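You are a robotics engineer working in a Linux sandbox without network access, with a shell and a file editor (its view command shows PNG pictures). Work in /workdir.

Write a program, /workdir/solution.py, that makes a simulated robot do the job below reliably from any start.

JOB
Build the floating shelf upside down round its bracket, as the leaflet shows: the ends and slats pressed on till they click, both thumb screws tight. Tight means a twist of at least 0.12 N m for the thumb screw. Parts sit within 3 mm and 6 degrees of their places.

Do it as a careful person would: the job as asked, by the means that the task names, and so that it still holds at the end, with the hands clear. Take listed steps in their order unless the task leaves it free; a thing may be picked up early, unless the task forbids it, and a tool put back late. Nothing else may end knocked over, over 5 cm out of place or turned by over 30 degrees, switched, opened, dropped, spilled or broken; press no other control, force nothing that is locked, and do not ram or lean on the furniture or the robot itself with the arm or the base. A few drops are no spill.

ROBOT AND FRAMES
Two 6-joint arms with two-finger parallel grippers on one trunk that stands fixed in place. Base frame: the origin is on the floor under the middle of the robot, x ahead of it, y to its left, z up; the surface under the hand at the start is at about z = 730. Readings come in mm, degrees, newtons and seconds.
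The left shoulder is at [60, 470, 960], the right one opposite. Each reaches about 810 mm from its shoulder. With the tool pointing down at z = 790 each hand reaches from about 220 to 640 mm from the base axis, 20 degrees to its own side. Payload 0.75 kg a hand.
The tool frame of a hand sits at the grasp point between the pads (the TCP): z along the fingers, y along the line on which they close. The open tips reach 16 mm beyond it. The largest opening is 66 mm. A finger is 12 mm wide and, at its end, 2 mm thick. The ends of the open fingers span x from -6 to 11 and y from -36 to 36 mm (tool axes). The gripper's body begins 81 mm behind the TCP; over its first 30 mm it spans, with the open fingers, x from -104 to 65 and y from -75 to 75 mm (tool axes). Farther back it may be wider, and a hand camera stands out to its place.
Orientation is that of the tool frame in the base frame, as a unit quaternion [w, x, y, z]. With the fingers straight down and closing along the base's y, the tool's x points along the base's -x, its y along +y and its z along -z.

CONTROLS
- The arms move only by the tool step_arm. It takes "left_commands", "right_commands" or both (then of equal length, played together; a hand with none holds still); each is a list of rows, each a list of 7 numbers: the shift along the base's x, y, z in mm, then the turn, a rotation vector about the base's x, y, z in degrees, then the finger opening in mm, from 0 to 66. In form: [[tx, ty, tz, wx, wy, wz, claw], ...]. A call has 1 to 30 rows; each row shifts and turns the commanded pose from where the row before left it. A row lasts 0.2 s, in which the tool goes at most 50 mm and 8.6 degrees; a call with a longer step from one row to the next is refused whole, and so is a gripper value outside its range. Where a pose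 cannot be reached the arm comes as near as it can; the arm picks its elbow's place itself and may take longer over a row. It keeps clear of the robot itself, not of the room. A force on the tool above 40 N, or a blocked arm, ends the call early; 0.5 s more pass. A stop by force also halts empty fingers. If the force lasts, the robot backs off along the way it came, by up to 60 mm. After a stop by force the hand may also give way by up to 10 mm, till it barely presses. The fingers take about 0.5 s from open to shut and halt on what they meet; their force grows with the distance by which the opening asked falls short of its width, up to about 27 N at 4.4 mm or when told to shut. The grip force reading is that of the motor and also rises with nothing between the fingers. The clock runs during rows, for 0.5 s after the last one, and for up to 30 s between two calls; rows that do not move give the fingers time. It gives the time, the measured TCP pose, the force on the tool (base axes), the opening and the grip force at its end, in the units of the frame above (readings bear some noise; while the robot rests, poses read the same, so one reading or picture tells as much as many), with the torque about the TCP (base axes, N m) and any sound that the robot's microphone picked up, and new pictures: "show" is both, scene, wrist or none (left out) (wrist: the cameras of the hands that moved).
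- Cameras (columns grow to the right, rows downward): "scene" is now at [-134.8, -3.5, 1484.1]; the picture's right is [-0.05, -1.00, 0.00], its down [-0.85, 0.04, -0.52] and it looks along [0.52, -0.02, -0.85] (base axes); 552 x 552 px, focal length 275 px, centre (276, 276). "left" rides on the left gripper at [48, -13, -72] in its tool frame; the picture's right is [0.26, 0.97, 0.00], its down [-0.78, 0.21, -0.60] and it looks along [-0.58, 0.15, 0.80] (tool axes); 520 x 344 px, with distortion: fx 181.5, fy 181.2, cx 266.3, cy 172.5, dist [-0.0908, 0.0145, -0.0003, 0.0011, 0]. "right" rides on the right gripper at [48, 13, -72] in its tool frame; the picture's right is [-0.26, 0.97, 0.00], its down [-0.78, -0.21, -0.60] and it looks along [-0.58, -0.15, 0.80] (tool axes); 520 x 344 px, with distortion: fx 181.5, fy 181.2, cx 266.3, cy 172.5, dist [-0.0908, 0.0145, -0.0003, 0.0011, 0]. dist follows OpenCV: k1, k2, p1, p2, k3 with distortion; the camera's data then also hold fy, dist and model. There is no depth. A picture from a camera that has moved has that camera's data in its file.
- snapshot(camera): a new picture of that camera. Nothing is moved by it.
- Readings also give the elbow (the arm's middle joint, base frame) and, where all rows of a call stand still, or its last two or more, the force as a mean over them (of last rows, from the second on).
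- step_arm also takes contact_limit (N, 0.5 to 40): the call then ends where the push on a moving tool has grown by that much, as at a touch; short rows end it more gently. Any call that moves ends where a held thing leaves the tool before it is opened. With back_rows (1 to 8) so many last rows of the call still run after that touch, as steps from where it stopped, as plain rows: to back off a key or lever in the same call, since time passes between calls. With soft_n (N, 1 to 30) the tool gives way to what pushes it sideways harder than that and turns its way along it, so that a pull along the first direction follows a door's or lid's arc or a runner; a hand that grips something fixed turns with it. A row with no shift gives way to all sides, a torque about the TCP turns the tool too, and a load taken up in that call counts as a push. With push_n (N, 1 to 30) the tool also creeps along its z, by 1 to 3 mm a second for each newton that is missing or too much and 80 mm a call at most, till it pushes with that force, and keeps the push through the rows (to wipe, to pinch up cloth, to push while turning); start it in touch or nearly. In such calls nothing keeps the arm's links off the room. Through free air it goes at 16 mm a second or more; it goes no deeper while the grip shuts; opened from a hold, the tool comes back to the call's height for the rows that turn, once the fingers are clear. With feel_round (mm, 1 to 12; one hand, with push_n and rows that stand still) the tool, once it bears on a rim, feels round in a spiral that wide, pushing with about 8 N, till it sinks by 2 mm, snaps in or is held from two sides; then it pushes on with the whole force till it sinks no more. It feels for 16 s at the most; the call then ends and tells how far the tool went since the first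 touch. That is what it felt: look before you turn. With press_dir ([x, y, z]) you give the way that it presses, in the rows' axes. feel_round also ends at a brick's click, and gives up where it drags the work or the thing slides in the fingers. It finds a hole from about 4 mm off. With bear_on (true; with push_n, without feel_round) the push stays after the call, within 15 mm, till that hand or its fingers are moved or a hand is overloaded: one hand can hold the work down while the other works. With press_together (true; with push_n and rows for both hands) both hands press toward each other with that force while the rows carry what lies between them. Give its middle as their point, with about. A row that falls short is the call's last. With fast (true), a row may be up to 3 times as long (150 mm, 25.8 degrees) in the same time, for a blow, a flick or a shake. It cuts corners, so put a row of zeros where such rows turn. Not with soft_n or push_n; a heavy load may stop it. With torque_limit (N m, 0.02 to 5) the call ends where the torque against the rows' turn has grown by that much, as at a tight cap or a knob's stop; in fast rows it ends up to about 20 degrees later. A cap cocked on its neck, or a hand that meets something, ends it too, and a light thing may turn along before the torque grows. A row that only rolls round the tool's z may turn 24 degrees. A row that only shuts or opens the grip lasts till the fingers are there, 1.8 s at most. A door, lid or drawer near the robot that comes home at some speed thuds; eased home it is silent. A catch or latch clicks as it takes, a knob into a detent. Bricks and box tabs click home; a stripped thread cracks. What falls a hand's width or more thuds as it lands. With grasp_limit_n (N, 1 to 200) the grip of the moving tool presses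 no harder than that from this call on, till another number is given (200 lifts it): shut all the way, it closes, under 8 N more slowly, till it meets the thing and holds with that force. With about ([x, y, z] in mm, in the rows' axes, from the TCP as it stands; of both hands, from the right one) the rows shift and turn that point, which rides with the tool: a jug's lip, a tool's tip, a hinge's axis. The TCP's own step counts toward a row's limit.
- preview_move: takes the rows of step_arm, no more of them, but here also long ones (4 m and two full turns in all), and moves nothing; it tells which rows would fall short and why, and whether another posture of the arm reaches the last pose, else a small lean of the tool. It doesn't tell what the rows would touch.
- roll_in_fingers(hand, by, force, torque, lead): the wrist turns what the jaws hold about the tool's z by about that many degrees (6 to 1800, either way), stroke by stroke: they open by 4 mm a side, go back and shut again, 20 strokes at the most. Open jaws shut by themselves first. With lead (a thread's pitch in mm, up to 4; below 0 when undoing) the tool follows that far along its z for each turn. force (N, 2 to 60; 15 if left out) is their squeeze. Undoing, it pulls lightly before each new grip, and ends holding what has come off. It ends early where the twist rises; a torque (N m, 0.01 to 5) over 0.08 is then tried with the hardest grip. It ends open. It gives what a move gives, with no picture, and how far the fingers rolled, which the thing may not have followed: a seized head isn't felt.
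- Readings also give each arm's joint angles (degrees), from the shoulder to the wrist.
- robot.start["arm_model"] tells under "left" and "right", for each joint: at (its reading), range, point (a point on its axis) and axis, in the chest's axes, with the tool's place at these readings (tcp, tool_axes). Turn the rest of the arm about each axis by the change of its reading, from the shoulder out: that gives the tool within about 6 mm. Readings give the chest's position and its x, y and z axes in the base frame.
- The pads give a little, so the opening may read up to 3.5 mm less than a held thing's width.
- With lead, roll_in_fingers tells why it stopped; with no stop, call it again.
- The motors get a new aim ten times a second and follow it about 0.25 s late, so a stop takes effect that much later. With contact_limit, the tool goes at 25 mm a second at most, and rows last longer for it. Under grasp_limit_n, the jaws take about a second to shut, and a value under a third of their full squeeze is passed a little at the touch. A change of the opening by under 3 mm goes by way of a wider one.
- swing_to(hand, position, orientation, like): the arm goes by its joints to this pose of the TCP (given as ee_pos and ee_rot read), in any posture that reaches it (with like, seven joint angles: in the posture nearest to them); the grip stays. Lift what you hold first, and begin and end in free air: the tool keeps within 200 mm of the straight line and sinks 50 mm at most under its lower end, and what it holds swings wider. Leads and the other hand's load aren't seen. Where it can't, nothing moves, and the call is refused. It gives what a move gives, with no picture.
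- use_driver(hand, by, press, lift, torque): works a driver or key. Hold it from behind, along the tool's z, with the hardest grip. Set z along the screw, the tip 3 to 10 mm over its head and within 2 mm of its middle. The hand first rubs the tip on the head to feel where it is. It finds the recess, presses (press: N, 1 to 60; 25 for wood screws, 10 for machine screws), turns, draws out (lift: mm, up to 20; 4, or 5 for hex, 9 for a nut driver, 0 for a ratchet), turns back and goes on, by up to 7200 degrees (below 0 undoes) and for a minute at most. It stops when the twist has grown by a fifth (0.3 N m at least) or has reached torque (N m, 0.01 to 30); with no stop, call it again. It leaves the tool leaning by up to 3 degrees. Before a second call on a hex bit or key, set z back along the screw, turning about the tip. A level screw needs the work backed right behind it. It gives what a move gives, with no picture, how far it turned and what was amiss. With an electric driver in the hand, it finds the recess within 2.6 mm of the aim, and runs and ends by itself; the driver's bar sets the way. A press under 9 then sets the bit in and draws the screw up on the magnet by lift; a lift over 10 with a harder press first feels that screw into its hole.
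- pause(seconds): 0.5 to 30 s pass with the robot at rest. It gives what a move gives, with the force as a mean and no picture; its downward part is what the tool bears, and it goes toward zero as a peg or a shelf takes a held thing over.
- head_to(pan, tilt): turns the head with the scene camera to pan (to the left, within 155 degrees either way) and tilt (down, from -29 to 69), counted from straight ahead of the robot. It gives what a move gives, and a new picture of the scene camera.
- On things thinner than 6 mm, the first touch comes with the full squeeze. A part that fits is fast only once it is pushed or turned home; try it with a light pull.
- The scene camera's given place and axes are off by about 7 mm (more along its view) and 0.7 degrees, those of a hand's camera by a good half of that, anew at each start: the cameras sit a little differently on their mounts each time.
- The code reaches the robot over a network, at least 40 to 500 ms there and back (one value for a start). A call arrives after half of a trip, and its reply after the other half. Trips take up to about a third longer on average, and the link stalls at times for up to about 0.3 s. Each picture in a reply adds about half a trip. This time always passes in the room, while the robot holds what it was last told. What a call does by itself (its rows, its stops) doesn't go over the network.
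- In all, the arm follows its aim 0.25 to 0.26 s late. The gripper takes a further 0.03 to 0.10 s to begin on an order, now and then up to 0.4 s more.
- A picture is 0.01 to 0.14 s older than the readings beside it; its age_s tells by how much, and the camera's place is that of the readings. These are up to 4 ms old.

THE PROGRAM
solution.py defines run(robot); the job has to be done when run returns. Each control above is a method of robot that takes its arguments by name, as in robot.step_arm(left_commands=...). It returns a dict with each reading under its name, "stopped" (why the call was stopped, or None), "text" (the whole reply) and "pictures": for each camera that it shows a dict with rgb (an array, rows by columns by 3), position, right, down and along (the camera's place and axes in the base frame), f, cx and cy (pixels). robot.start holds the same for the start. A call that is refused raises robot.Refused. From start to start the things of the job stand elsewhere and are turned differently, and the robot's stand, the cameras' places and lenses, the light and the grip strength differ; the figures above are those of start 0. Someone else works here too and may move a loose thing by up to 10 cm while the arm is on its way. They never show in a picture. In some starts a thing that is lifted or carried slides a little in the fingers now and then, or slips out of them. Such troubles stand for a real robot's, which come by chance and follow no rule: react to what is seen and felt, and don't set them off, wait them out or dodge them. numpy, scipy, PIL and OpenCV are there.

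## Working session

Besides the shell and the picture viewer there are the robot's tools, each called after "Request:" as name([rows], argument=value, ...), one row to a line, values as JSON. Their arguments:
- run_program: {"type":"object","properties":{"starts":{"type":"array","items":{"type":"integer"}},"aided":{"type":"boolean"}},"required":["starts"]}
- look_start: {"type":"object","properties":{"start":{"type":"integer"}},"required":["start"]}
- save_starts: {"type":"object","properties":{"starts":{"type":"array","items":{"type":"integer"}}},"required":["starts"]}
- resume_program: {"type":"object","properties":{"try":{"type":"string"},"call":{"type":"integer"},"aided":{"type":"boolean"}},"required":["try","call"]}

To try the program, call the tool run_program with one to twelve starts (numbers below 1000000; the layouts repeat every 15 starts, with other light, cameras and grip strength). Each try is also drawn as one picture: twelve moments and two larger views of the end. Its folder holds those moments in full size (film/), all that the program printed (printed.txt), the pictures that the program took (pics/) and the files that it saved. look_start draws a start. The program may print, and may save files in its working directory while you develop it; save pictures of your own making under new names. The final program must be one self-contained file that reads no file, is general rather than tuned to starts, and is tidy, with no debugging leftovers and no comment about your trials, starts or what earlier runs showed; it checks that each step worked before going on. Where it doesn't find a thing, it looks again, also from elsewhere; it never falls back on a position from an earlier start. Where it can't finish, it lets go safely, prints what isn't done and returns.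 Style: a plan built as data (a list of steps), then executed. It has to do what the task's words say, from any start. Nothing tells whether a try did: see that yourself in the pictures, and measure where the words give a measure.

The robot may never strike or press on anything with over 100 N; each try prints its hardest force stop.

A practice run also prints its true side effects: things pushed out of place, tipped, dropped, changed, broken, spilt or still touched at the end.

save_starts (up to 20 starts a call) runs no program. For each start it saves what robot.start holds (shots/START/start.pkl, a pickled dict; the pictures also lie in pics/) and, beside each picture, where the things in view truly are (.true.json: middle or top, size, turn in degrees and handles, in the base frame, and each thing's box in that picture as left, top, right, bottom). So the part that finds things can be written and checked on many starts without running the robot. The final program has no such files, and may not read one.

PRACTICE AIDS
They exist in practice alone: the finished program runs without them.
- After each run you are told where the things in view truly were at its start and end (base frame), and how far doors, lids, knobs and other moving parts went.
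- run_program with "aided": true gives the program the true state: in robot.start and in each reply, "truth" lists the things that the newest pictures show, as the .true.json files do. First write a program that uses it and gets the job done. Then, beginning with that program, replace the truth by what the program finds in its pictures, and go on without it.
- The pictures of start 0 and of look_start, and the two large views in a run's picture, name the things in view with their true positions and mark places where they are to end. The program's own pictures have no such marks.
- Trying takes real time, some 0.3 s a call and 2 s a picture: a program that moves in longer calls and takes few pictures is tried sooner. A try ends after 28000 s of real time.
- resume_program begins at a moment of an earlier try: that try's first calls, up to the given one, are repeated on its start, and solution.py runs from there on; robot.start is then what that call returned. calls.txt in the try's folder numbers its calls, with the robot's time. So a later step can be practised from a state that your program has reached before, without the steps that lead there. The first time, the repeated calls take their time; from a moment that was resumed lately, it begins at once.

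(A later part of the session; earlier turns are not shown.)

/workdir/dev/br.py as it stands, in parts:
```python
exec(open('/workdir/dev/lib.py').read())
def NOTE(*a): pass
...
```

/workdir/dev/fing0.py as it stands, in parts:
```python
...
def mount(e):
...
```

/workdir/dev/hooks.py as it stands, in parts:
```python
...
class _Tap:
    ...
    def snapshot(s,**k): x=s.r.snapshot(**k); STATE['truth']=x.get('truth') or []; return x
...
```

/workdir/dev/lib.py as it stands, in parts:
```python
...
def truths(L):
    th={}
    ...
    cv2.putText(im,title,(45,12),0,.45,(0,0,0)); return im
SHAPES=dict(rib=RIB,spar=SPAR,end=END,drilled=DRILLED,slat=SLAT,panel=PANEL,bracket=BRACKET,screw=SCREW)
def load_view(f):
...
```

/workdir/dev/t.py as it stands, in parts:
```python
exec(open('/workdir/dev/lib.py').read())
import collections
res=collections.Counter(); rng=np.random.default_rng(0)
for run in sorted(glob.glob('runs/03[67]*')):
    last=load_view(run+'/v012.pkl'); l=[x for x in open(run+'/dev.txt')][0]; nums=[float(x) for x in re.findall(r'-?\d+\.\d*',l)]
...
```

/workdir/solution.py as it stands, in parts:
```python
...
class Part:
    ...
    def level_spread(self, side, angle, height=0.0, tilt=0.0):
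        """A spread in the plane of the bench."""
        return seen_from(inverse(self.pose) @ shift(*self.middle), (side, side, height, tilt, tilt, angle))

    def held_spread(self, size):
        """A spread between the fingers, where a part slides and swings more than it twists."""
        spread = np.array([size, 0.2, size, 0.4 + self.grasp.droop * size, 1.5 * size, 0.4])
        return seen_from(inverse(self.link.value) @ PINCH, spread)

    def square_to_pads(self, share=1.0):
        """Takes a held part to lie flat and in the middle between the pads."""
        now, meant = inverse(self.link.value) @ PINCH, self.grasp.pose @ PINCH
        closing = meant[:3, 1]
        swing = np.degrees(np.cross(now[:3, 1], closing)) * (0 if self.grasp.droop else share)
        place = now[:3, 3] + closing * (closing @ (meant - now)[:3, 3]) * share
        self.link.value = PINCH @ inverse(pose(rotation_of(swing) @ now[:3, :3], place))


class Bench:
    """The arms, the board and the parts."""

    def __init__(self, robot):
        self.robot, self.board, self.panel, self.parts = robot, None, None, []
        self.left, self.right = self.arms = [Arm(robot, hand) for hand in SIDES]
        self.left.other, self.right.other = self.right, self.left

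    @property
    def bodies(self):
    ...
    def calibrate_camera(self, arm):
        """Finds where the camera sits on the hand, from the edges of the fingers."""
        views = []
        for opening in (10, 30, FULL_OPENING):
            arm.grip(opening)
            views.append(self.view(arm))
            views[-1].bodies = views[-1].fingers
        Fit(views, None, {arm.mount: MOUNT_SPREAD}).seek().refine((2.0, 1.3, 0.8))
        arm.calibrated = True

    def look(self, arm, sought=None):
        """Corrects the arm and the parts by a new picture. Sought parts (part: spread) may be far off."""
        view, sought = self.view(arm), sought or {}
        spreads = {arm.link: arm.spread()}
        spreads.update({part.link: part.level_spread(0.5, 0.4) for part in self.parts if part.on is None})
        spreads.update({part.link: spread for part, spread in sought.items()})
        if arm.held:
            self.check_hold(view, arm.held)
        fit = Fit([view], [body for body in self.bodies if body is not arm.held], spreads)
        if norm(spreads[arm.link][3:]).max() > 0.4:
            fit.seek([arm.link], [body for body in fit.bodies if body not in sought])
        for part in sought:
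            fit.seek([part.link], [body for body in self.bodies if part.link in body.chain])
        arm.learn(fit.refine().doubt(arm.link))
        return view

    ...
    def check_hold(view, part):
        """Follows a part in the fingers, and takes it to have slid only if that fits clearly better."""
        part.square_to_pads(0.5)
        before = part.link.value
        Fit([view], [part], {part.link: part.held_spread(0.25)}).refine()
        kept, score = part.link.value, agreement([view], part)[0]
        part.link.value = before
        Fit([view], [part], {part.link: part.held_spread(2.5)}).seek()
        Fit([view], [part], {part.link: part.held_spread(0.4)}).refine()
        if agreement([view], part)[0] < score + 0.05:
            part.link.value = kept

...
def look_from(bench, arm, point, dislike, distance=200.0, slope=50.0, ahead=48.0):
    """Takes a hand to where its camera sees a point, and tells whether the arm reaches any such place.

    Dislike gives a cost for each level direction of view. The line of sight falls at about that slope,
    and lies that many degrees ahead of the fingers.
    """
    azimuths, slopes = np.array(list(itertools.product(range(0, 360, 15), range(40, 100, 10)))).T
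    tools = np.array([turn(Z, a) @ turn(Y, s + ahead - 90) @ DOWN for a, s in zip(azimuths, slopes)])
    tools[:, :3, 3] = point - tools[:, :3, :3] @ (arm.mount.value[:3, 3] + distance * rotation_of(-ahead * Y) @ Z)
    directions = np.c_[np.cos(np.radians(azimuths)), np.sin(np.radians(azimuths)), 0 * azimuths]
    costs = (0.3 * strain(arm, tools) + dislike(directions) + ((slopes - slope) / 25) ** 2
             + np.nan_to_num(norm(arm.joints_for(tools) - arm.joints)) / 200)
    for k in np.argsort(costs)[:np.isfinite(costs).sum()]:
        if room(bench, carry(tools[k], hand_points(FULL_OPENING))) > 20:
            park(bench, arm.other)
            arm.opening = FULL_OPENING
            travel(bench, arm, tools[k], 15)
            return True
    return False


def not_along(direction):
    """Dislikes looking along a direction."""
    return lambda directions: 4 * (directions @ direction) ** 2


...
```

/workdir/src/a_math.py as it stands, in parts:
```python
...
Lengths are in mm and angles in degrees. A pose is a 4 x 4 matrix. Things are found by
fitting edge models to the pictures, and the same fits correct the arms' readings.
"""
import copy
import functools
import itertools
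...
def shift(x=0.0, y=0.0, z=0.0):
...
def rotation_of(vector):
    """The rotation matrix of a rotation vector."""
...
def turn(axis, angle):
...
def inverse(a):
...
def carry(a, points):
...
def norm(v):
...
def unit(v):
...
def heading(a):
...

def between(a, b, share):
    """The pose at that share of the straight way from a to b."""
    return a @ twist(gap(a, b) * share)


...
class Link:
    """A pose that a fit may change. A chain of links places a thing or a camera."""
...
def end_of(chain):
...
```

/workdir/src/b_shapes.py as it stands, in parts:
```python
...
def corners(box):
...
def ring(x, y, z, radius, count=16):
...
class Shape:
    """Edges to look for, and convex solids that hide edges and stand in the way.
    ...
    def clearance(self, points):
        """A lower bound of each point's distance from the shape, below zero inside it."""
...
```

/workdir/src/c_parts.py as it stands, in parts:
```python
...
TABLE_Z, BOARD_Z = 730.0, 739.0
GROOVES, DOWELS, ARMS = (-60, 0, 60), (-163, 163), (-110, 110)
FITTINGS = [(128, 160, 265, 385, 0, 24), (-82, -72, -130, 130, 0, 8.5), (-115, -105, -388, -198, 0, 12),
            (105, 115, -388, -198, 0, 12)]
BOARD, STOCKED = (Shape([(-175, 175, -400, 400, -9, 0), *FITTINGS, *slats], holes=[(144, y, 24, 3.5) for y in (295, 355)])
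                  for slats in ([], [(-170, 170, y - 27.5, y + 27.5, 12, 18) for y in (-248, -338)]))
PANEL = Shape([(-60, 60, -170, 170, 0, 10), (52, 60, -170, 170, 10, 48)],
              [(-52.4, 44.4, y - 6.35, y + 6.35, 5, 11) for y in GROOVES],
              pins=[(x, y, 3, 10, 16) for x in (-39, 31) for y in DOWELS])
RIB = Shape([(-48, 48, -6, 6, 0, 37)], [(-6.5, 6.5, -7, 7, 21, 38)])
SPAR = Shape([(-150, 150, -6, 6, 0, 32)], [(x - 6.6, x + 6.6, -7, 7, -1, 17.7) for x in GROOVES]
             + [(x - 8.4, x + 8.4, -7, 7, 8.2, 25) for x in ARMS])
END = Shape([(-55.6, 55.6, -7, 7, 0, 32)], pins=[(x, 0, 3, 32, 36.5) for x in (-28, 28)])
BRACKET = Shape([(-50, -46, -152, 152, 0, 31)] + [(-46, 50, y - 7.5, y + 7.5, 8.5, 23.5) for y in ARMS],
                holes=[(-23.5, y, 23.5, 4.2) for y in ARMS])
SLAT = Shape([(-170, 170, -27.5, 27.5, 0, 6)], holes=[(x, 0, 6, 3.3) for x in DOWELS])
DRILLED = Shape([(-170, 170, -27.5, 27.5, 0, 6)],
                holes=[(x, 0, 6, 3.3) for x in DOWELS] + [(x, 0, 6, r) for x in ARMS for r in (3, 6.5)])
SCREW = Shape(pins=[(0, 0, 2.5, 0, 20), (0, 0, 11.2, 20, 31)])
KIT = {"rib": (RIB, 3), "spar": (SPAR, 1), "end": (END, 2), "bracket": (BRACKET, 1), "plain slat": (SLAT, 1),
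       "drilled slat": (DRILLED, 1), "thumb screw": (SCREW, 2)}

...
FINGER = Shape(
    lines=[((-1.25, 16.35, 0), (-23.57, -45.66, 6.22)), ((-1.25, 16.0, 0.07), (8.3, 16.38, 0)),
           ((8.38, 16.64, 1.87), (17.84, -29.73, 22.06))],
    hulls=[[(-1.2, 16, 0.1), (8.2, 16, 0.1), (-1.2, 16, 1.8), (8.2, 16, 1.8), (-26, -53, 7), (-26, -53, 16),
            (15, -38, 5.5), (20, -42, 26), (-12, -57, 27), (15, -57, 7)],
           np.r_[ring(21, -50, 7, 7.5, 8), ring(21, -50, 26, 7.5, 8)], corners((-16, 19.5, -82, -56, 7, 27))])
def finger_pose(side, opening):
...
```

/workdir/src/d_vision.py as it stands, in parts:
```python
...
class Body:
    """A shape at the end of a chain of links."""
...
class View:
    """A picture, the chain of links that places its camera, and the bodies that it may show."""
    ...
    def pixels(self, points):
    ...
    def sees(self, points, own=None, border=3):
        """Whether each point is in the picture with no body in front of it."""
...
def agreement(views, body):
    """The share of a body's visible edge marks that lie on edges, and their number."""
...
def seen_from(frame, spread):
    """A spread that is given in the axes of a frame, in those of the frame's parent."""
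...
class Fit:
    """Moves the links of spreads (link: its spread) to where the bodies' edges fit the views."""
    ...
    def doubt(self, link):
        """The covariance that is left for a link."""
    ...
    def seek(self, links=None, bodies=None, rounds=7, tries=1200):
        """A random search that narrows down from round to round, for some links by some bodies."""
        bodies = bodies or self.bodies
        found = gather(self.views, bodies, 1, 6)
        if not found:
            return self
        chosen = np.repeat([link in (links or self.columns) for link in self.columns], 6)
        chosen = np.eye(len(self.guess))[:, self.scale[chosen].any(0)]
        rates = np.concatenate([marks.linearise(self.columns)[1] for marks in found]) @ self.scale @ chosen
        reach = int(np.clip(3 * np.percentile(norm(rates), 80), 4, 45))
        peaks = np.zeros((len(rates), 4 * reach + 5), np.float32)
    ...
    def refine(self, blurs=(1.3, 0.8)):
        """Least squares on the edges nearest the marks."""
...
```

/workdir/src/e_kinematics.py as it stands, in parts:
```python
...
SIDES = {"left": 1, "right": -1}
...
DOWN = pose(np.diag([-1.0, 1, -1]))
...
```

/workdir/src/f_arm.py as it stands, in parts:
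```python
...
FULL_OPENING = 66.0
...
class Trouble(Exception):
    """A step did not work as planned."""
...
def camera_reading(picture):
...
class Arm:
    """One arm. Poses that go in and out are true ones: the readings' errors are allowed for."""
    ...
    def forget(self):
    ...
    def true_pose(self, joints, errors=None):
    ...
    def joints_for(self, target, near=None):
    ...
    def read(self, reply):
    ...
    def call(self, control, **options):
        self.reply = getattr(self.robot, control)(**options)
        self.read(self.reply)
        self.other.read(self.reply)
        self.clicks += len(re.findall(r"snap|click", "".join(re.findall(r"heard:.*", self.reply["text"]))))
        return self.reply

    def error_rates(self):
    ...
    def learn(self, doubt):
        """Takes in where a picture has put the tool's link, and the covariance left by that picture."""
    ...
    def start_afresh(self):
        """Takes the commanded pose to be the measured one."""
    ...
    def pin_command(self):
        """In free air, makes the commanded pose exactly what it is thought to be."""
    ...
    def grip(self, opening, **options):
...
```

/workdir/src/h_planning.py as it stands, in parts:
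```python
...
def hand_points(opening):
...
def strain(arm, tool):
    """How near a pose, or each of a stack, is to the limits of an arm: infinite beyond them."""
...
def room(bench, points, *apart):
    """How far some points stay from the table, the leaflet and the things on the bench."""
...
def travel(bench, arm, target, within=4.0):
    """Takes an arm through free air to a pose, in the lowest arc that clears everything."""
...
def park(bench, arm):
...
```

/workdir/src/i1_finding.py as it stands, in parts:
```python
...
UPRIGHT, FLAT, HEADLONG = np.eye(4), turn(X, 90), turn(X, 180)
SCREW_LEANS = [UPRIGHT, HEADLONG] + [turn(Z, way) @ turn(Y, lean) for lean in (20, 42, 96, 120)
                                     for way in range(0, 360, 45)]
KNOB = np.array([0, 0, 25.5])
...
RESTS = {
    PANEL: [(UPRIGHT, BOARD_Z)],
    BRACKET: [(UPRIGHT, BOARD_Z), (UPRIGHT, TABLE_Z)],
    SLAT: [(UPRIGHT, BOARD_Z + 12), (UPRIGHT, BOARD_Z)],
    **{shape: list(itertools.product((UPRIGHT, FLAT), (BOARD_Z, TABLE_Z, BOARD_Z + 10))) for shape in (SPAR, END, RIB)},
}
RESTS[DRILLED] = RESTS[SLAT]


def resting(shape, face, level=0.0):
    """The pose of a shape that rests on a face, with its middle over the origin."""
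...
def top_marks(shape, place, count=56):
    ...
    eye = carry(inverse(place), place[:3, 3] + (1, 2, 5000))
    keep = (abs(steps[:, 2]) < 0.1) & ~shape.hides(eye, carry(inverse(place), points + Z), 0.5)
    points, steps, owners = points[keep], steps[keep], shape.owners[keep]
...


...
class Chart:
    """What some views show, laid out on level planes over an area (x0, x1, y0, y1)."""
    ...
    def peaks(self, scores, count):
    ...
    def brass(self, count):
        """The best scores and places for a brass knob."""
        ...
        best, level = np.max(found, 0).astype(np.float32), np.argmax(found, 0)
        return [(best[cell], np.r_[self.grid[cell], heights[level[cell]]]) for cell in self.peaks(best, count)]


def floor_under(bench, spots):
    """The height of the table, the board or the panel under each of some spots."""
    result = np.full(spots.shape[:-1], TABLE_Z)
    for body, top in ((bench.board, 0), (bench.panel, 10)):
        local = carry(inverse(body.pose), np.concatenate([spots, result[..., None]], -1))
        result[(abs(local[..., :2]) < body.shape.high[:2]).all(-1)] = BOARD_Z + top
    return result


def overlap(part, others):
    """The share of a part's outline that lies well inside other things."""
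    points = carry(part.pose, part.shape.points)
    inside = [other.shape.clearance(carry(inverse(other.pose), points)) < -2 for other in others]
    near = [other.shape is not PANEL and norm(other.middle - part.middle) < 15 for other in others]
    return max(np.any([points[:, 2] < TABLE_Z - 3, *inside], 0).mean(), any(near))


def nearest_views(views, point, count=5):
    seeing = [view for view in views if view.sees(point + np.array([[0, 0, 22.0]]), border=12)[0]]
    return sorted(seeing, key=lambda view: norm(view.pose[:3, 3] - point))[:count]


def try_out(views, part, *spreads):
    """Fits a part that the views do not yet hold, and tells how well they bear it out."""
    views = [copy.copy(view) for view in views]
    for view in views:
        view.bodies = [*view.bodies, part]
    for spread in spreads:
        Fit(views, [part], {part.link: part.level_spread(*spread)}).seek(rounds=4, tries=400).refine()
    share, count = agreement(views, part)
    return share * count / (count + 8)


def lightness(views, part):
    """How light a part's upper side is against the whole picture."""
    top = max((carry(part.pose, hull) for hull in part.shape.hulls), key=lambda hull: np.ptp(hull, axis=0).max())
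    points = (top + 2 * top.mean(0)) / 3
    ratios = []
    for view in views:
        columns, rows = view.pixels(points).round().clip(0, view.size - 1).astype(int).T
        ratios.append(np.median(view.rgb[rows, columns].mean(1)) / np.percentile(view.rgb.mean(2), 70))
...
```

```bash
cd /workdir && export OMP_NUM_THREADS=1 OPENBLAS_NUM_THREADS=1 && cp -r src src_old1 && python - <<'E'
import re
def sub(f,a,b,n=1):
    t=open('src/'+f).read(); assert t.count(a)>=1,(f,a); open('src/'+f,'w').write(t.replace(a,b) if n==0 else t.replace(a,b,n))
sub('c_parts.py','''KIT = {"rib": (RIB, 3), "spar": (SPAR, 1), "end": (END, 2), "bracket": (BRACKET, 1), "plain slat": (SLAT, 1),
       "drilled slat": (DRILLED, 1), "thumb screw": (SCREW, 2)}''','''KIT = [("panel", PANEL, 1), ("rib", RIB, 3), ("spar", SPAR, 1), ("end", END, 2), ("bracket", BRACKET, 1),
       ("plain slat", SLAT, 1), ("drilled slat", DRILLED, 1), ("thumb screw", SCREW, 2)]''')
sub('c_parts.py','''BOARD, STOCKED = (Shape([(-175, 175, -400, 400, -9, 0), *FITTINGS, *slats], holes=[(144, y, 24, 3.5) for y in (295, 355)])''','''BLOCK_HOLES = [(144, y, 24) for y in (295, 355)]
BOARD, STOCKED = (Shape([(-175, 175, -400, 400, -9, 0), *FITTINGS, *slats], holes=[(*at, 3.5) for at in BLOCK_HOLES])''')
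sub('a_math.py','import copy\n','import collections\nimport copy\n')
sub('a_math.py','''def between(a''','''def tilt(a):
    """The angle between a pose's z axis and the vertical."""
    return np.degrees(np.arccos(a[..., 2, 2].clip(-1, 1)))


def between(a''')
sub('f_arm.py','''        self.reply = getattr(self.robot, control)(**options)
''','''        try:
            self.reply = getattr(self.robot, control)(**options)
        except self.robot.Refused as refusal:
            self.start_afresh()
            raise Trouble(f"a move of the {self.hand} arm was refused: {refusal}") from refusal
''')
E
cat > src/g_scene.py <<'E'
# ---------------------------------------------------------------- what is known about the bench

MOUNT_SPREAD = (2, 2, 7, 0.4, 0.4, 0.4)
PINCH = shift(3.5, 0, 10)


class Part:
    """A part that lies on the bench (on nothing), is held (on an arm) or rides on the panel.

    Once it is seen to sit in its place it has a seat, and once it has clicked or is tight it is fast.
    """

    grow = -0.1

    def __init__(self, name, shape, place=np.eye(4)):
        self.name, self.shape, self.link, self.on, self.grasp = name, shape, Link(place), None, None
        self.found, self.seat, self.fast, self.absences = False, None, False, 0

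    @property
    def chain(self):
        return (self.link,) if self.on is None else (self.on.link, self.link)

    @property
    def pose(self):
        return end_of(self.chain)

    @property
    def middle(self):
        return carry(self.pose, (self.shape.low + self.shape.high) / 2)

    @property
    def length(self):
        return self.pose[:3, np.argmax(self.shape.high - self.shape.low)]

    def put(self, place, on=None):
        self.on, self.found, self.absences = on, True, 0
        self.link.value = place if on is None else inverse(on.link.value) @ place

    def lose(self):
        """Keeps the pose only as the place from which to search."""
        self.put(self.pose)
        self.found, self.seat, self.fast = False, None, False

    def level_spread(self, side, angle, height=0.0, lean=0.0):
        """A spread in the plane of the bench."""
        return seen_from(inverse(self.pose) @ shift(*self.middle), (side, side, height, lean, lean, angle))

    def loose_spread(self, size):
        """A spread for a part that is not held. A screw may lean any way."""
        return self.level_spread(size, size, 0.4 * size, size) if self.shape is SCREW else self.level_spread(size, size)

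    def held_spread(self, size):
        """A spread between the fingers, where a part slides and swings more than it twists."""
        spread = np.array([size, 0.2, size, 0.4 + self.grasp.droop * size, 1.5 * size, 0.4])
        return seen_from(inverse(self.link.value) @ PINCH, spread)

    def square_to_pads(self, share=1.0):
        """Takes a held part to lie flat and in the middle between the pads."""
        now, meant = inverse(self.link.value) @ PINCH, self.grasp.pose @ PINCH
        closing = meant[:3, 1]
        swing = np.degrees(np.cross(now[:3, 1], closing)) * (0 if self.grasp.droop else share)
        place = now[:3, 3] + closing * (closing @ (meant - now)[:3, 3]) * share
        self.link.value = PINCH @ inverse(pose(rotation_of(swing) @ now[:3, :3], place))


def fingers_of(arm):
    return [Body(FINGER, [arm.link, Link(finger_pose(side, arm.width))], 1.0) for side in (-1, 1)]


class Bench:
    """The arms, the board and the parts."""

    def __init__(self, robot):
        self.robot, self.random = robot, np.random.default_rng(0)
        self.kit = [Part(name, shape) for name, shape, count in KIT for _ in range(count)]
        self.board, self.panel = Part("board", BOARD), self.kit[0]
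        self.left, self.right = self.arms = [Arm(robot, hand) for hand in SIDES]
        self.left.other, self.right.other = self.right, self.left

    @property
    def parts(self):
        return [part for part in self.kit if part.found and (self.panel.found or part.on is not self.panel)]

    @property
    def bodies(self):
        return [self.board, *self.parts] if self.board.found else []

    def missing(self, name=None):
        return [part for part in self.kit if not part.found and name in (None, part.name)]

    def loose(self, name=None):
        """The parts that are still to be taken."""
        return [part for part in self.parts if part is not self.panel and part.seat is None
                and not isinstance(part.on, Arm) and name in (None, part.name)]

    def part_in(self, seat):
        return next((part for part in self.kit if part.seat is seat), None)

    def view(self, arm):
        picture = self.robot.snapshot(camera=arm.hand)["pictures"][arm.hand]
        fingers = fingers_of(arm) + (fingers_of(arm.other) if arm.other.held else [])
        return View(picture, [arm.link, arm.mount], self.bodies, fingers)

    def calibrate_camera(self, arm):
        """Finds where the camera sits on the hand, from the edges of the fingers."""
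        views = []
        for opening in (10, 30, FULL_OPENING):
            arm.grip(opening)
            views.append(self.view(arm))
            views[-1].bodies = views[-1].fingers
        Fit(views, None, {arm.mount: MOUNT_SPREAD}).seek().refine((2.0, 1.3, 0.8))

    def look(self, arm, sought=None, view=None):
        """Corrects the arm and the parts by a new picture. Sought parts (part: spread) may be far off."""
        view, sought = view or self.view(arm), sought or {}
        arms = [arm, arm.other] if arm.other.held else [arm]
        spreads = {each.link: each.spread() for each in arms}
        spreads.update({part.link: part.level_spread(0.5, 0.4) for part in self.parts if part.on is None})
        spreads.update({part.link: spread for part, spread in sought.items()})
        if arm.held:
            self.check_hold(view, arm.held)
        fit = Fit([view], [body for body in self.bodies if body is not arm.held], spreads)
        if norm(spreads[arm.link][3:]).max() > 0.4:
            fit.seek([arm.link], [body for body in fit.bodies if body not in sought])
        for part in sought:
            fit.seek([part.link], [body for body in self.bodies if part.link in body.chain])
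        fit.refine()
        for each in arms:
            each.learn(fit.doubt(each.link))
        self.count_absences(view)
        return view

    def count_absences(self, view):
        """Counts for each loose part the pictures in a row that should show it well and do not."""
        for part in self.loose():
            if norm(part.middle - view.pose[:3, 3]) < 300:
                share, count = agreement([view], part)
                if count > 0.15 * len(part.shape.points):
                    part.absences = 0 if share > 0.42 else part.absences + (share < 0.3)

    @staticmethod
    def check_hold(view, part):
        """Follows a part in the fingers, and takes it to have slid only if that fits clearly better."""
        part.square_to_pads(0.5)
        before = part.link.value
        Fit([view], [part], {part.link: part.held_spread(0.25)}).refine()
        kept, score = part.link.value, agreement([view], part)[0]
        part.link.value = before
        Fit([view], [part], {part.link: part.held_spread(2.5)}).seek()
        Fit([view], [part], {part.link: part.held_spread(0.4)}).refine()
        if agreement([view], part)[0] < score + 0.05:
            part.link.value = kept

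    def check(self, arm, part, size=1.3):
        """Looks at a part, and takes it to have been pushed far only if that fits clearly better."""
        view = self.look(arm, {part: part.loose_spread(size)})
        kept, score = part.link.value, agreement([view], part)[0]
        Fit([view], [part], {part.link: part.level_spread(9, 3)}).seek().refine()
        if agreement([view], part)[0] < score + 0.06:
            part.link.value = kept
        else:
            view = self.look(arm, {part: part.loose_spread(1.3)})
        share, count = agreement([view], part)
        if share < 0.36 and count > 0.1 * len(part.shape.points):
            part.lose()
            raise Trouble(f"the {part.name} is not where it was")
E
python - <<'E'
t=open('/workdir/src/i1_finding.py').read()
i=t.index('def floor_under')
t=t[:i]+'''def floor_under(bench, spots):
    """The height of the table, the board or the panel under each of some spots."""
    result = np.full(spots.shape[:-1], TABLE_Z)
    for body, top in ((bench.board, 0), (bench.panel, 10)):
        local = carry(inverse(body.pose), np.concatenate([spots, result[..., None]], -1))
        result[(abs(local[..., :2]) < body.shape.high[:2]).all(-1) & body.found] = BOARD_Z + top
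    return result


def overlap(part, others):
    """The share of a part's outline that lies well inside other things. A screw may stand in a hole."""
    points = carry(part.pose, part.shape.points[part.shape.points[:, 2] > (20 if part.shape is SCREW else -1)])
    inside = [other.shape.clearance(carry(inverse(other.pose), points)) < -2.5 for other in others]
    near = [other.shape is not BOARD and norm(other.middle - part.middle) < 12 for other in others]
    return max(np.any([points[:, 2] < TABLE_Z - 4, *inside], 0).mean(), any(near))


def nearest_views(views, point, count=5):
    seeing = [view for view in views if view.sees(point + np.array([[0, 0, 22.0]]), border=12)[0]]
    return sorted(seeing, key=lambda view: norm(view.pose[:3, 3] - point))[:count]


def try_out(views, part, spread):
    """Fits a part that the views do not yet hold, and tells how well they bear it out."""
    views = [copy.copy(view) for view in views]
    for view in views:
        view.bodies = [*view.bodies, part]
    Fit(views, [part], {part.link: part.level_spread(*spread)}).seek(rounds=4, tries=400).refine()
    share, count = agreement(views, part)
    return share * count / (count + 8)


def wrong_shade(views, part):
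    """By how much a part's upper side, against the whole picture, is too light or too dark for its kind."""
    top = max((carry(part.pose, hull) for hull in part.shape.hulls), key=lambda hull: np.ptp(hull, axis=0).max())
    points, ratios = (top + 2 * top.mean(0)) / 3, []
    for view in views:
        columns, rows = view.pixels(points).round().clip(0, view.size - 1).astype(int).T
        ratios.append(np.median(view.rgb[rows, columns].mean(1)) / np.percentile(view.rgb.mean(2), 70))
    return abs(np.median(ratios) - np.clip(np.median(ratios), *SHADES.get(part.shape, (0, 9))))


def guesses(bench, chart, kind):
    """Fitted poses that a missing part may have in a chart, as parts, each with its score."""
    shape, count, floor = kind.shape, len(bench.missing(kind.name)), floor_under(bench, chart.grid)
    matches, found = [], []
    for face, level in RESTS[shape]:
        allowed = abs(floor - level) < (13 if level > BOARD_Z + 10 else 1)
        if allowed.any():
            whole_turn = face is FLAT or shape in (BRACKET, PANEL)
            angles = range(0, 360 if whole_turn else 180, 2 if np.ptp(shape.corners) > 200 else 4)
            matches += chart.matches(shape, resting(shape, face, level), angles, allowed, count + 2)
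    for match, place in sorted(matches, key=lambda match: -match[0])[:2 * count + 2]:
        part = Part(kind.name, shape, place)
        views = nearest_views(chart.views, part.middle)
        if views:
            at_rest, place = try_out(views, part, (2, 2)), part.pose
            free = try_out(views, part, (1, 1, 2.5, 3))
            if free < at_rest + 0.1 or part.middle[2] < carry(place, shape.corners)[:, 2].mean() + 4:
                part.put(place)
            score = (at_rest + free) / 2 + match - 0.4 - wrong_shade(views, part) + 0.1 * (shape is DRILLED)
            found.append((score, part))
            NOTE(kind.name, match, part.middle, at_rest, free, wrong_shade(views, part), score, tilt(part.pose))
    return found


def chart_of(bench, views, area):
    """A chart of what the views show besides the things that are known."""
    for view in views:
        view.bodies = [body for body in bench.bodies if not isinstance(body.on, Arm)] + view.fingers
    return Chart(views, area, 2.5)


def find_parts(bench, views, area):
    """Takes up the missing parts that the views show well, and gives names and places that are in doubt."""
    doubts = []
    for shapes in ((PANEL,), (BRACKET, DRILLED, SLAT, SPAR), (END, RIB)):
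        kinds = {part.name: part for part in bench.missing() if part.shape in shapes}
        chart = chart_of(bench, views, area) if kinds else None
        found = [guess for kind in kinds.values() for guess in guesses(bench, chart, kind)]
        for score, guess in sorted(found, key=lambda guess: -guess[0]):
            if bench.missing(guess.name) and overlap(guess, bench.bodies) < 0.1:
                if score > (0.35 if guess.shape is PANEL else 0.5):
                    bench.missing(guess.name)[0].put(guess.pose)
                    say('found', guess.name, score, guess.middle, tilt(guess.pose))
                elif score > 0.25:
                    doubts.append((guess.name, guess.middle))
    if bench.missing("thumb screw"):
        doubts += [("thumb screw", knob) for knob in knobs(bench, chart_of(bench, views, area))[:6]]
    return doubts


def knobs(bench, chart):
    """The places of brass things that are neither a known screw nor a bush, the likeliest first."""
    known = [carry(part.pose, KNOB) for part in bench.parts if part.shape is SCREW]
    known += [carry(part.pose, (x, 0, 6)) for part in bench.parts if part.shape is DRILLED and not part.fast for x in ARMS]
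    return [knob for tint, knob in chart.brass(12)
            if tint > 0.05 and all(norm((knob - place)[:2]) > 16 for place in known)]


def find_screw(bench, views, point):
    """Takes up a screw that some close views show near a point, whichever way it leans."""
    for knob in knobs(bench, chart_of(bench, views, around(point, 60)))[:1]:
        trials = [Part("thumb screw", SCREW, shift(*knob) @ lean @ shift(*-KNOB)) for lean in SCREW_LEANS]
        trials = [trial for trial in trials if carry(trial.pose, SCREW.corners)[:, 2].min() > TABLE_Z - 8]
        scores = [try_out(views, trial, (2, 8, 2.5, 8)) - overlap(trial, bench.bodies) for trial in trials]
        for k in np.argsort(scores)[-4:]:
            scores[k] = try_out(views, trials[k], (1, 4, 1.5, 4)) - overlap(trials[k], bench.bodies)
        say('screw', knob, [(round(scores[k], 2), int(tilt(trials[k].pose))) for k in np.argsort(scores)[::-1][:6]])
        if max(scores, default=0) > 0.5:
            bench.missing("thumb screw")[0].put(trials[np.argmax(scores)].pose)


def around(point, reach):
    return np.add.outer(point[:2], (-reach, reach)).ravel()
'''
t=t.replace('''    BRACKET: [(UPRIGHT, BOARD_Z), (UPRIGHT, TABLE_Z)],''','''    BRACKET: [(UPRIGHT, BOARD_Z), (turn(Y, 4.9), BOARD_Z), (turn(Y, 4.9), TABLE_Z)],''')
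t=t.replace('''RESTS[DRILLED] = RESTS[SLAT]
''','''RESTS[DRILLED] = RESTS[SLAT]
SHADES = {RIB: (0.85, 9), SPAR: (0.85, 9), END: (0, 0.65), SLAT: (0, 0.8), DRILLED: (0, 0.8)}
''')
t=t.replace("keep = (abs(steps[:, 2]) < 0.1)","keep = (abs(steps[:, 2]) < 0.3)")
t=t.replace('''        return [(best[cell], np.r_[self.grid[cell], heights[level[cell]]]) for cell in self.peaks(best, count)]''','''        best[level == len(heights) - 1] = 0
        return [(best[cell], np.r_[self.grid[cell], heights[level[cell]]]) for cell in self.peaks(best, count)]''')
open('/workdir/src/i1_finding.py','w').write(t)
E
cat > src/i2_looking.py <<'E'
# ---------------------------------------------------------------- where to look from

STATIONS = list(itertools.product((-170, -10, 160), (-300, -90, 140, 340), [20]))
SURVEYED = (-250, 260, -440, 470, 0, 0)


def look_from(bench, arm, point, dislike, distance=200.0, slope=50.0, ahead=48.0):
    """Takes a hand to where its camera sees a point, and tells whether the arm reaches any such place.

    Dislike gives a cost for each level direction of view. The line of sight falls at about that slope,
    and lies that many degrees ahead of the fingers.
    """
    azimuths, slopes = np.array(list(itertools.product(range(0, 360, 15), range(40, 100, 10)))).T
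    tools = np.array([turn(Z, a) @ turn(Y, s + ahead - 90) @ DOWN for a, s in zip(azimuths, slopes)])
    tools[:, :3, 3] = point - tools[:, :3, :3] @ (arm.mount.value[:3, 3] + distance * rotation_of(-ahead * Y) @ Z)
    directions = np.c_[np.cos(np.radians(azimuths)), np.sin(np.radians(azimuths)), 0 * azimuths]
    costs = (0.3 * strain(arm, tools) + dislike(directions) + ((slopes - slope) / 25) ** 2
             + np.nan_to_num(norm(arm.joints_for(tools) - arm.joints)) / 200)
    for k in np.argsort(costs)[:np.isfinite(costs).sum()]:
        points = carry(tools[k], hand_points(FULL_OPENING))
        if room(bench, points) > 20 and points[:, 2].min() > BOARD_Z + 55:
            park(bench, arm.other)
            arm.opening = FULL_OPENING
            travel(bench, arm, tools[k], 15)
            return True
    return False


def not_along(direction):
    """Dislikes looking along a direction."""
    return lambda directions: 4 * (directions @ direction) ** 2


def toward(direction):
    """Likes looking in a direction."""
    return lambda directions: -3 * directions @ direction


def arm_near(bench, point):
    return bench.left if point[1] > 0 else bench.right


def find_board(bench):
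    """Finds the board and the panel with the head's camera, which is turned elsewhere if it fails."""
    board, panel = bench.board, bench.panel
    board.found = False
    for arm in bench.arms:
        park(bench, arm)
        arm.pin_command()
    if panel.found:
        bench.left.call("head_to", pan=bench.random.uniform(-20, 20), tilt=bench.random.uniform(50, 65))
    picture = bench.robot.snapshot(camera="scene")["pictures"]["scene"]
    view = View(picture, [Link(camera_reading(picture))], [])
    chart = Chart([view], (150, 900, -800, 800), 4)
    anywhere = np.ones(chart.grid.shape[:2], bool)
    panel.put(chart.matches(PANEL, shift(z=BOARD_Z), range(0, 360, 2), anywhere, 1)[0][1])
    under = (abs(chart.grid - panel.pose[:2, 3]) < (150, 250)).all(-1)
    board.put(chart.matches(STOCKED, shift(z=BOARD_Z), range(-25, 26), under, 1)[0][1])
    view.bodies = [Body(STOCKED, board.chain), panel]
    Fit([view], None, {body.link: (4, 4, 0, 0, 0, 1) for body in (board, panel)}).seek().refine()
    say('scene', board.pose[:3, 3], heading(board.pose), panel.pose[:3, 3], agreement([view], panel))
    if agreement([view], panel)[0] < 0.5:
        raise Trouble("the head's camera does not show the panel")


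def calibrate(bench, arm):
    """Has a hand find its camera's place, and then its own from three pictures of the panel."""
    side, shots, board, panel = SIDES[arm.hand], [], bench.board, bench.panel
    for way, aside in ((-side * Y, 60), (unit(X - side * Y), 130), (X, 60)):
        point = carry(panel.pose, (-40, aside * side, 0)) + bench.random.uniform(-15, 15, 3)
        if look_from(bench, arm, point, toward(way), 250, 60, 30):
            if not shots:
                bench.calibrate_camera(arm)
            shots.append((arm.joints, arm.link, bench.view(arm)))
    before = board.link.value, panel.link.value
    for order in itertools.permutations(shots):
        arm.forget()
        board.link.value, panel.link.value = before
        for arm.joints, arm.link, view in order:
            arm.link.value = arm.true_pose(arm.joints)
            bench.look(arm, {board: board.level_spread(3, 0.7)}, view)
        arm.read(arm.reply)
        if min((agreement([view], panel)[0] for *_, view in shots), default=0) > 0.55:
            return
    raise Trouble(f"the {arm.hand} hand's pictures do not fit the panel")


def get_bearings(bench):
    """Finds the board and the panel, and how wrong each arm's readings are."""
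    find_board(bench)
    for arm in bench.arms:
        calibrate(bench, arm)
    bench.surveyed = True


def overview(bench):
    """Pictures from above the whole board, never twice from the same places."""
    views, stations = [], carry(bench.board.pose, STATIONS + bench.random.uniform(-20, 20, np.shape(STATIONS)))
    for arm in sorted(bench.arms, key=lambda arm: abs(arm.pose[1, 3])):
        points = [point for point in stations if arm_near(bench, point) is arm]
        while points:
            point = points.pop(np.argmin(norm(points - arm.pose[:3, 3])))
            if look_from(bench, arm, point, not_along(Y), 260, 75, 15):
                views.append(bench.look(arm))
    return views


def close_ups(bench, point, distance):
    """Pictures of a point from three sides."""
    arm, ways = arm_near(bench, point), ring(0, 0, 0, 1, 3) @ rotation_of(Z * bench.random.uniform(0, 120))
    return [bench.look(arm) for way in ways if look_from(bench, arm, point, toward(way), distance, 55, 27)]


def search(bench, views, area):
    """Takes up the missing parts that some views show, after a closer look where they leave a doubt."""
    for name, point in find_parts(bench, views, area) if views else ():
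        if bench.missing(name) and all(norm(part.middle - point) > 20 for part in bench.loose()):
            views = close_ups(bench, point, 180 if name == "thumb screw" else 230)
            if views and name == "thumb screw":
                find_screw(bench, views, point)
            elif views:
                find_parts(bench, views, around(point, 220))


def find_missing(bench):
    """Looks for each missing part round the place where it was last seen, and then all over the bench."""
    for part in bench.missing():
        if not part.found and part.pose[:3, 3].any():
            point = np.r_[part.middle[:2], BOARD_Z + 15]
            search(bench, close_ups(bench, point, 270), around(point, 260))
    if bench.missing():
        points = carry(bench.board.pose, corners(SURVEYED))
        search(bench, overview(bench), np.c_[points.min(0), points.max(0)][:2].ravel())
    if bench.missing():
        raise Trouble("not found: " + ", ".join(part.name for part in bench.missing()))
E
python - <<'E'
t=open('/workdir/dev/lib.py').read()
t=t.replace("SHAPES=dict(rib=RIB,spar=SPAR,end=END,drilled=DRILLED,slat=SLAT,panel=PANEL,bracket=BRACKET,screw=SCREW)","SHAPES=dict(rib=RIB,spar=SPAR,end=END,drilled=DRILLED,slat=SLAT,plain=SLAT,panel=PANEL,bracket=BRACKET,screw=SCREW,thumb=SCREW)\ndef say(*a): V and print('   ',*[np.round(x,2) if not isinstance(x,str) else x for x in a])\nV='-v' in sys.argv\nNOTE=say")
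t+='''
def bare_bench(board,panel):
    b=Bench.__new__(Bench); b.random=np.random.default_rng(0); b.kit=[Part(n,s) for n,s,c in KIT for _ in range(c)]; b.board=Part('board',BOARD); b.panel=b.kit[0]; b.board.put(board); b.panel.put(panel); return b
'''
open('/workdir/dev/lib.py','w').write(t)
E
cat > dev/det.py <<'E'
exec(open('/workdir/dev/lib.py').read())
SC={}
_say=say
def say(*a):
    if a[0]=='found': SC[tuple(a[3])]=a[2]
    _say(*a)
for run in [r for a in sys.argv[1:] if a[0]!='-' for r in sorted(glob.glob(f'runs/03[67]_start{a}'))]:
    views=[load_view(f) for f in sorted(glob.glob(run+'/v0*.pkl'))]
    th=truths([v.d for v in views]); last=views[-1]; bench=bare_bench(last.d['board'],last.parts[0].pose)
    bx,by=bench.board.pose[:2,3]; t=time.process_time()
    doubts=find_parts(bench,views[6:],(bx-250,bx+260,by-440,by+470))
    tb=[x for x in th if 'board' in x['name']][0]; G=shift(*tb['centre'][:2],739)@turn(Z,tb['yaw']+90)@inverse(bench.board.pose)
    out=[]
    for x in th:
        nm=[n for n,*_ in KIT[1:] if n in x['name']]
        if not nm: continue
        if 'screw' in nm[0]:
            d=[k for k,(n,p) in enumerate(d for d in doubts if 'screw' in d[0]) if norm(carry(G,p)[:2]-x['centre'][:2])<20]; out.append('S%s'%d); continue
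        c=[p for p in bench.parts if p.name==nm[0]]
        p=min(c,key=lambda p:norm(carry(G,p.middle)-x['centre']),default=None)
        if p is None: out.append('%s MISSING'%nm[0]); continue
        e=norm(carry(G,p.middle)-x['centre']); tl=tilt(p.pose)
        bad=e>4.5 or abs(tl-x['tilt'])>8
        out.append(('%s%.2f'%(nm[0][0],SC[tuple(p.middle)]))+(' [BAD e%.0f t%.0f/%d %s]'%(e,tl,x['tilt'],x['centre']) if bad else ('/t%.0f:%d'%(tl,x['tilt']) if x['tilt'] or tl>1 else '')))
    print(run[9:],'%.0fs'%(time.process_time()-t),*out,[n for n,p in doubts if 'screw' not in n and bench.missing(n)],flush=True)
E
mkdir -p /tmp/hold && mv src/j_handling.py src/k_seating.py /tmp/hold/ 
(timeout 560 python dev/det.py 4 106 107 108 110 114 > /tmp/d1.txt 2>&1 &  timeout 560 python dev/det.py 8 115 116 118 119 > /tmp/d2.txt 2>&1; wait); cat /tmp/d1.txt /tmp/d2.txt; mv /tmp/hold/* src/
```

```text
start4 29s r0.67 r0.76 r0.76 [BAD e47 t0/0 [378.0, 366.0, 757.0]] s0.96/t90:90 b0.83 e0.95 e0.88 p0.97 d1.10 S[0] S[1] ['rib', 'rib', 'rib', 'rib']
start106 20s r0.67 r0.75 r0.64 s0.61 b0.71 e0.86 e0.81 p0.71 d0.90 S[1] S[0] []
start107 19s r0.73 r0.83 r0.76 s0.66 b0.75 e0.79 e0.75 p0.78 d0.95 S[0] S[1, 2] []
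start108 20s r0.71 r0.63 r0.71 s0.63 bracket MISSING e0.74 e0.70 p0.73 d0.97 S[0] S[1] ['bracket', 'bracket']
start110 16s r0.67 r0.81/t90:90 r0.78 s0.63 b0.74 e0.65 e0.74 p0.84 d0.99 S[1] S[0] []
start114 18s r0.74 r0.89 r0.53 s0.61 b0.76 e0.85 e0.73 p0.89 d0.97 S[0] S[1] []
start8 33s r0.66 r0.70 r0.65 s0.66 b0.79 e0.71 e0.76 p0.96 d1.00 S[0] S[1, 2] []
start115 19s r0.63 r0.71 r0.74 s0.56 b0.80/t5:5 e0.74 e0.80 p0.82 d0.98 S[3] S[0] []
start116 19s r0.75 r0.78 r0.65 s0.65 b0.59 e0.70 e0.68 p0.82 d0.89 S[5] S[0] []
start118 17s r0.67 r0.66 r0.63 s0.64 b0.65 e0.69 [BAD e82 t0/0 [525.0, 287.0, 758.0]] e0.69 p0.84 d1.02 S[0] S[1] ['end']
start119 17s r0.74 r0.78/t90:90 r0.71 s0.62 b0.72 e0.79 e0.72 p0.80 d0.94 S[1] S[0] []
```

```bash
cd /workdir && export OMP_NUM_THREADS=1 OPENBLAS_NUM_THREADS=1 && mv src/j_handling.py src/k_seating.py /tmp/hold/; (python dev/det.py -v 4 | grep -E "rib" > /tmp/d1.txt; python dev/det.py -v 108 | grep -E "bracket" >> /tmp/d1.txt) & python dev/det.py -v 118 | grep -E "end" > /tmp/d2.txt; wait; cat /tmp/d1.txt /tmp/d2.txt | cut -c1-120; mv /tmp/hold/* src/
```

```text
    rib 0.44 [373.77 304.57 757.5 ] 0.71 0.73 0.0 0.76 0.0
    rib 0.4 [435.46 249.6  757.5 ] 0.67 0.66 0.0 0.67 0.0
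    rib 0.37 [378.01 352.04 757.5 ] 0.58 0.62 0.23 0.35 0.0
    rib 0.31 [ 259.79 -372.33  748.5 ] 0.33 0.48 0.0 0.31 0.0
    rib 0.3 [497.1  328.98 757.5 ] 0.45 0.45 0.53 -0.18 0.0
    rib 0.29 [ 259.14 -410.04  748.5 ] 0.31 0.55 0.0 0.32 0.0
    rib 0.28 [ 259.46 -391.08  748.5 ] 0.34 0.53 0.0 0.32 0.0
    rib 0.28 [ 260.08 -350.42  748.5 ] 0.3 0.35 0.0 0.21 0.0
    found rib 0.76 [373.77 304.57 757.5 ] 0.0
    found rib 0.67 [435.46 249.6  757.5 ] 0.0
start4 19s r0.67 r0.76 r0.76 [BAD e47 t0/0 [378.0, 366.0, 757.0]] s0.96/t90:90 b0.83 e0.95 e0.88 p0.97 d1.10 S[0] S[1] [
    bracket 0.46 [358.15   3.72 754.5 ] 0.42 0.44 0.0 0.49 0.0
    bracket 0.41 [358.43   4.85 750.51] 0.36 0.44 0.0 0.41 4.9
    bracket 0.25 [357.09 223.99 754.5 ] 0.37 0.42 0.0 0.24 0.0
    bracket 0.24 [354.7  -10.97 754.5 ] 0.28 0.28 0.0 0.12 0.0
start108 17s r0.71 r0.63 r0.71 s0.63 bracket MISSING e0.74 e0.70 p0.73 d0.97 S[0] S[1] ['bracket', 'bracket']
    end 0.42 [543.12 192.7  757.25] 0.64 0.69 0.0 0.69 0.0
    end 0.35 [237.59  21.29 737.  ] 0.55 0.56 0.88 -0.38 90.0
    end 0.33 [ 267.93 -229.62  737.  ] 0.44 0.41 0.29 0.06 90.0
    end 0.32 [ 266.7  -246.07  737.  ] 0.44 0.37 0.32 0.01 90.0
    end 0.32 [ 238.67 -100.78  737.  ] 0.34 0.33 0.35 -0.09 90.0
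    end 0.3 [521.86 273.12 757.25] 0.54 0.59 0.0 0.47 0.0
    found end 0.69 [543.12 192.7  757.25] 0.0
start118 18s r0.67 r0.66 r0.63 s0.64 b0.65 e0.69 [BAD e82 t0/0 [525.0, 287.0, 758.0]] e0.69 p0.84 d1.02 S[0] S[1] ['end'
```

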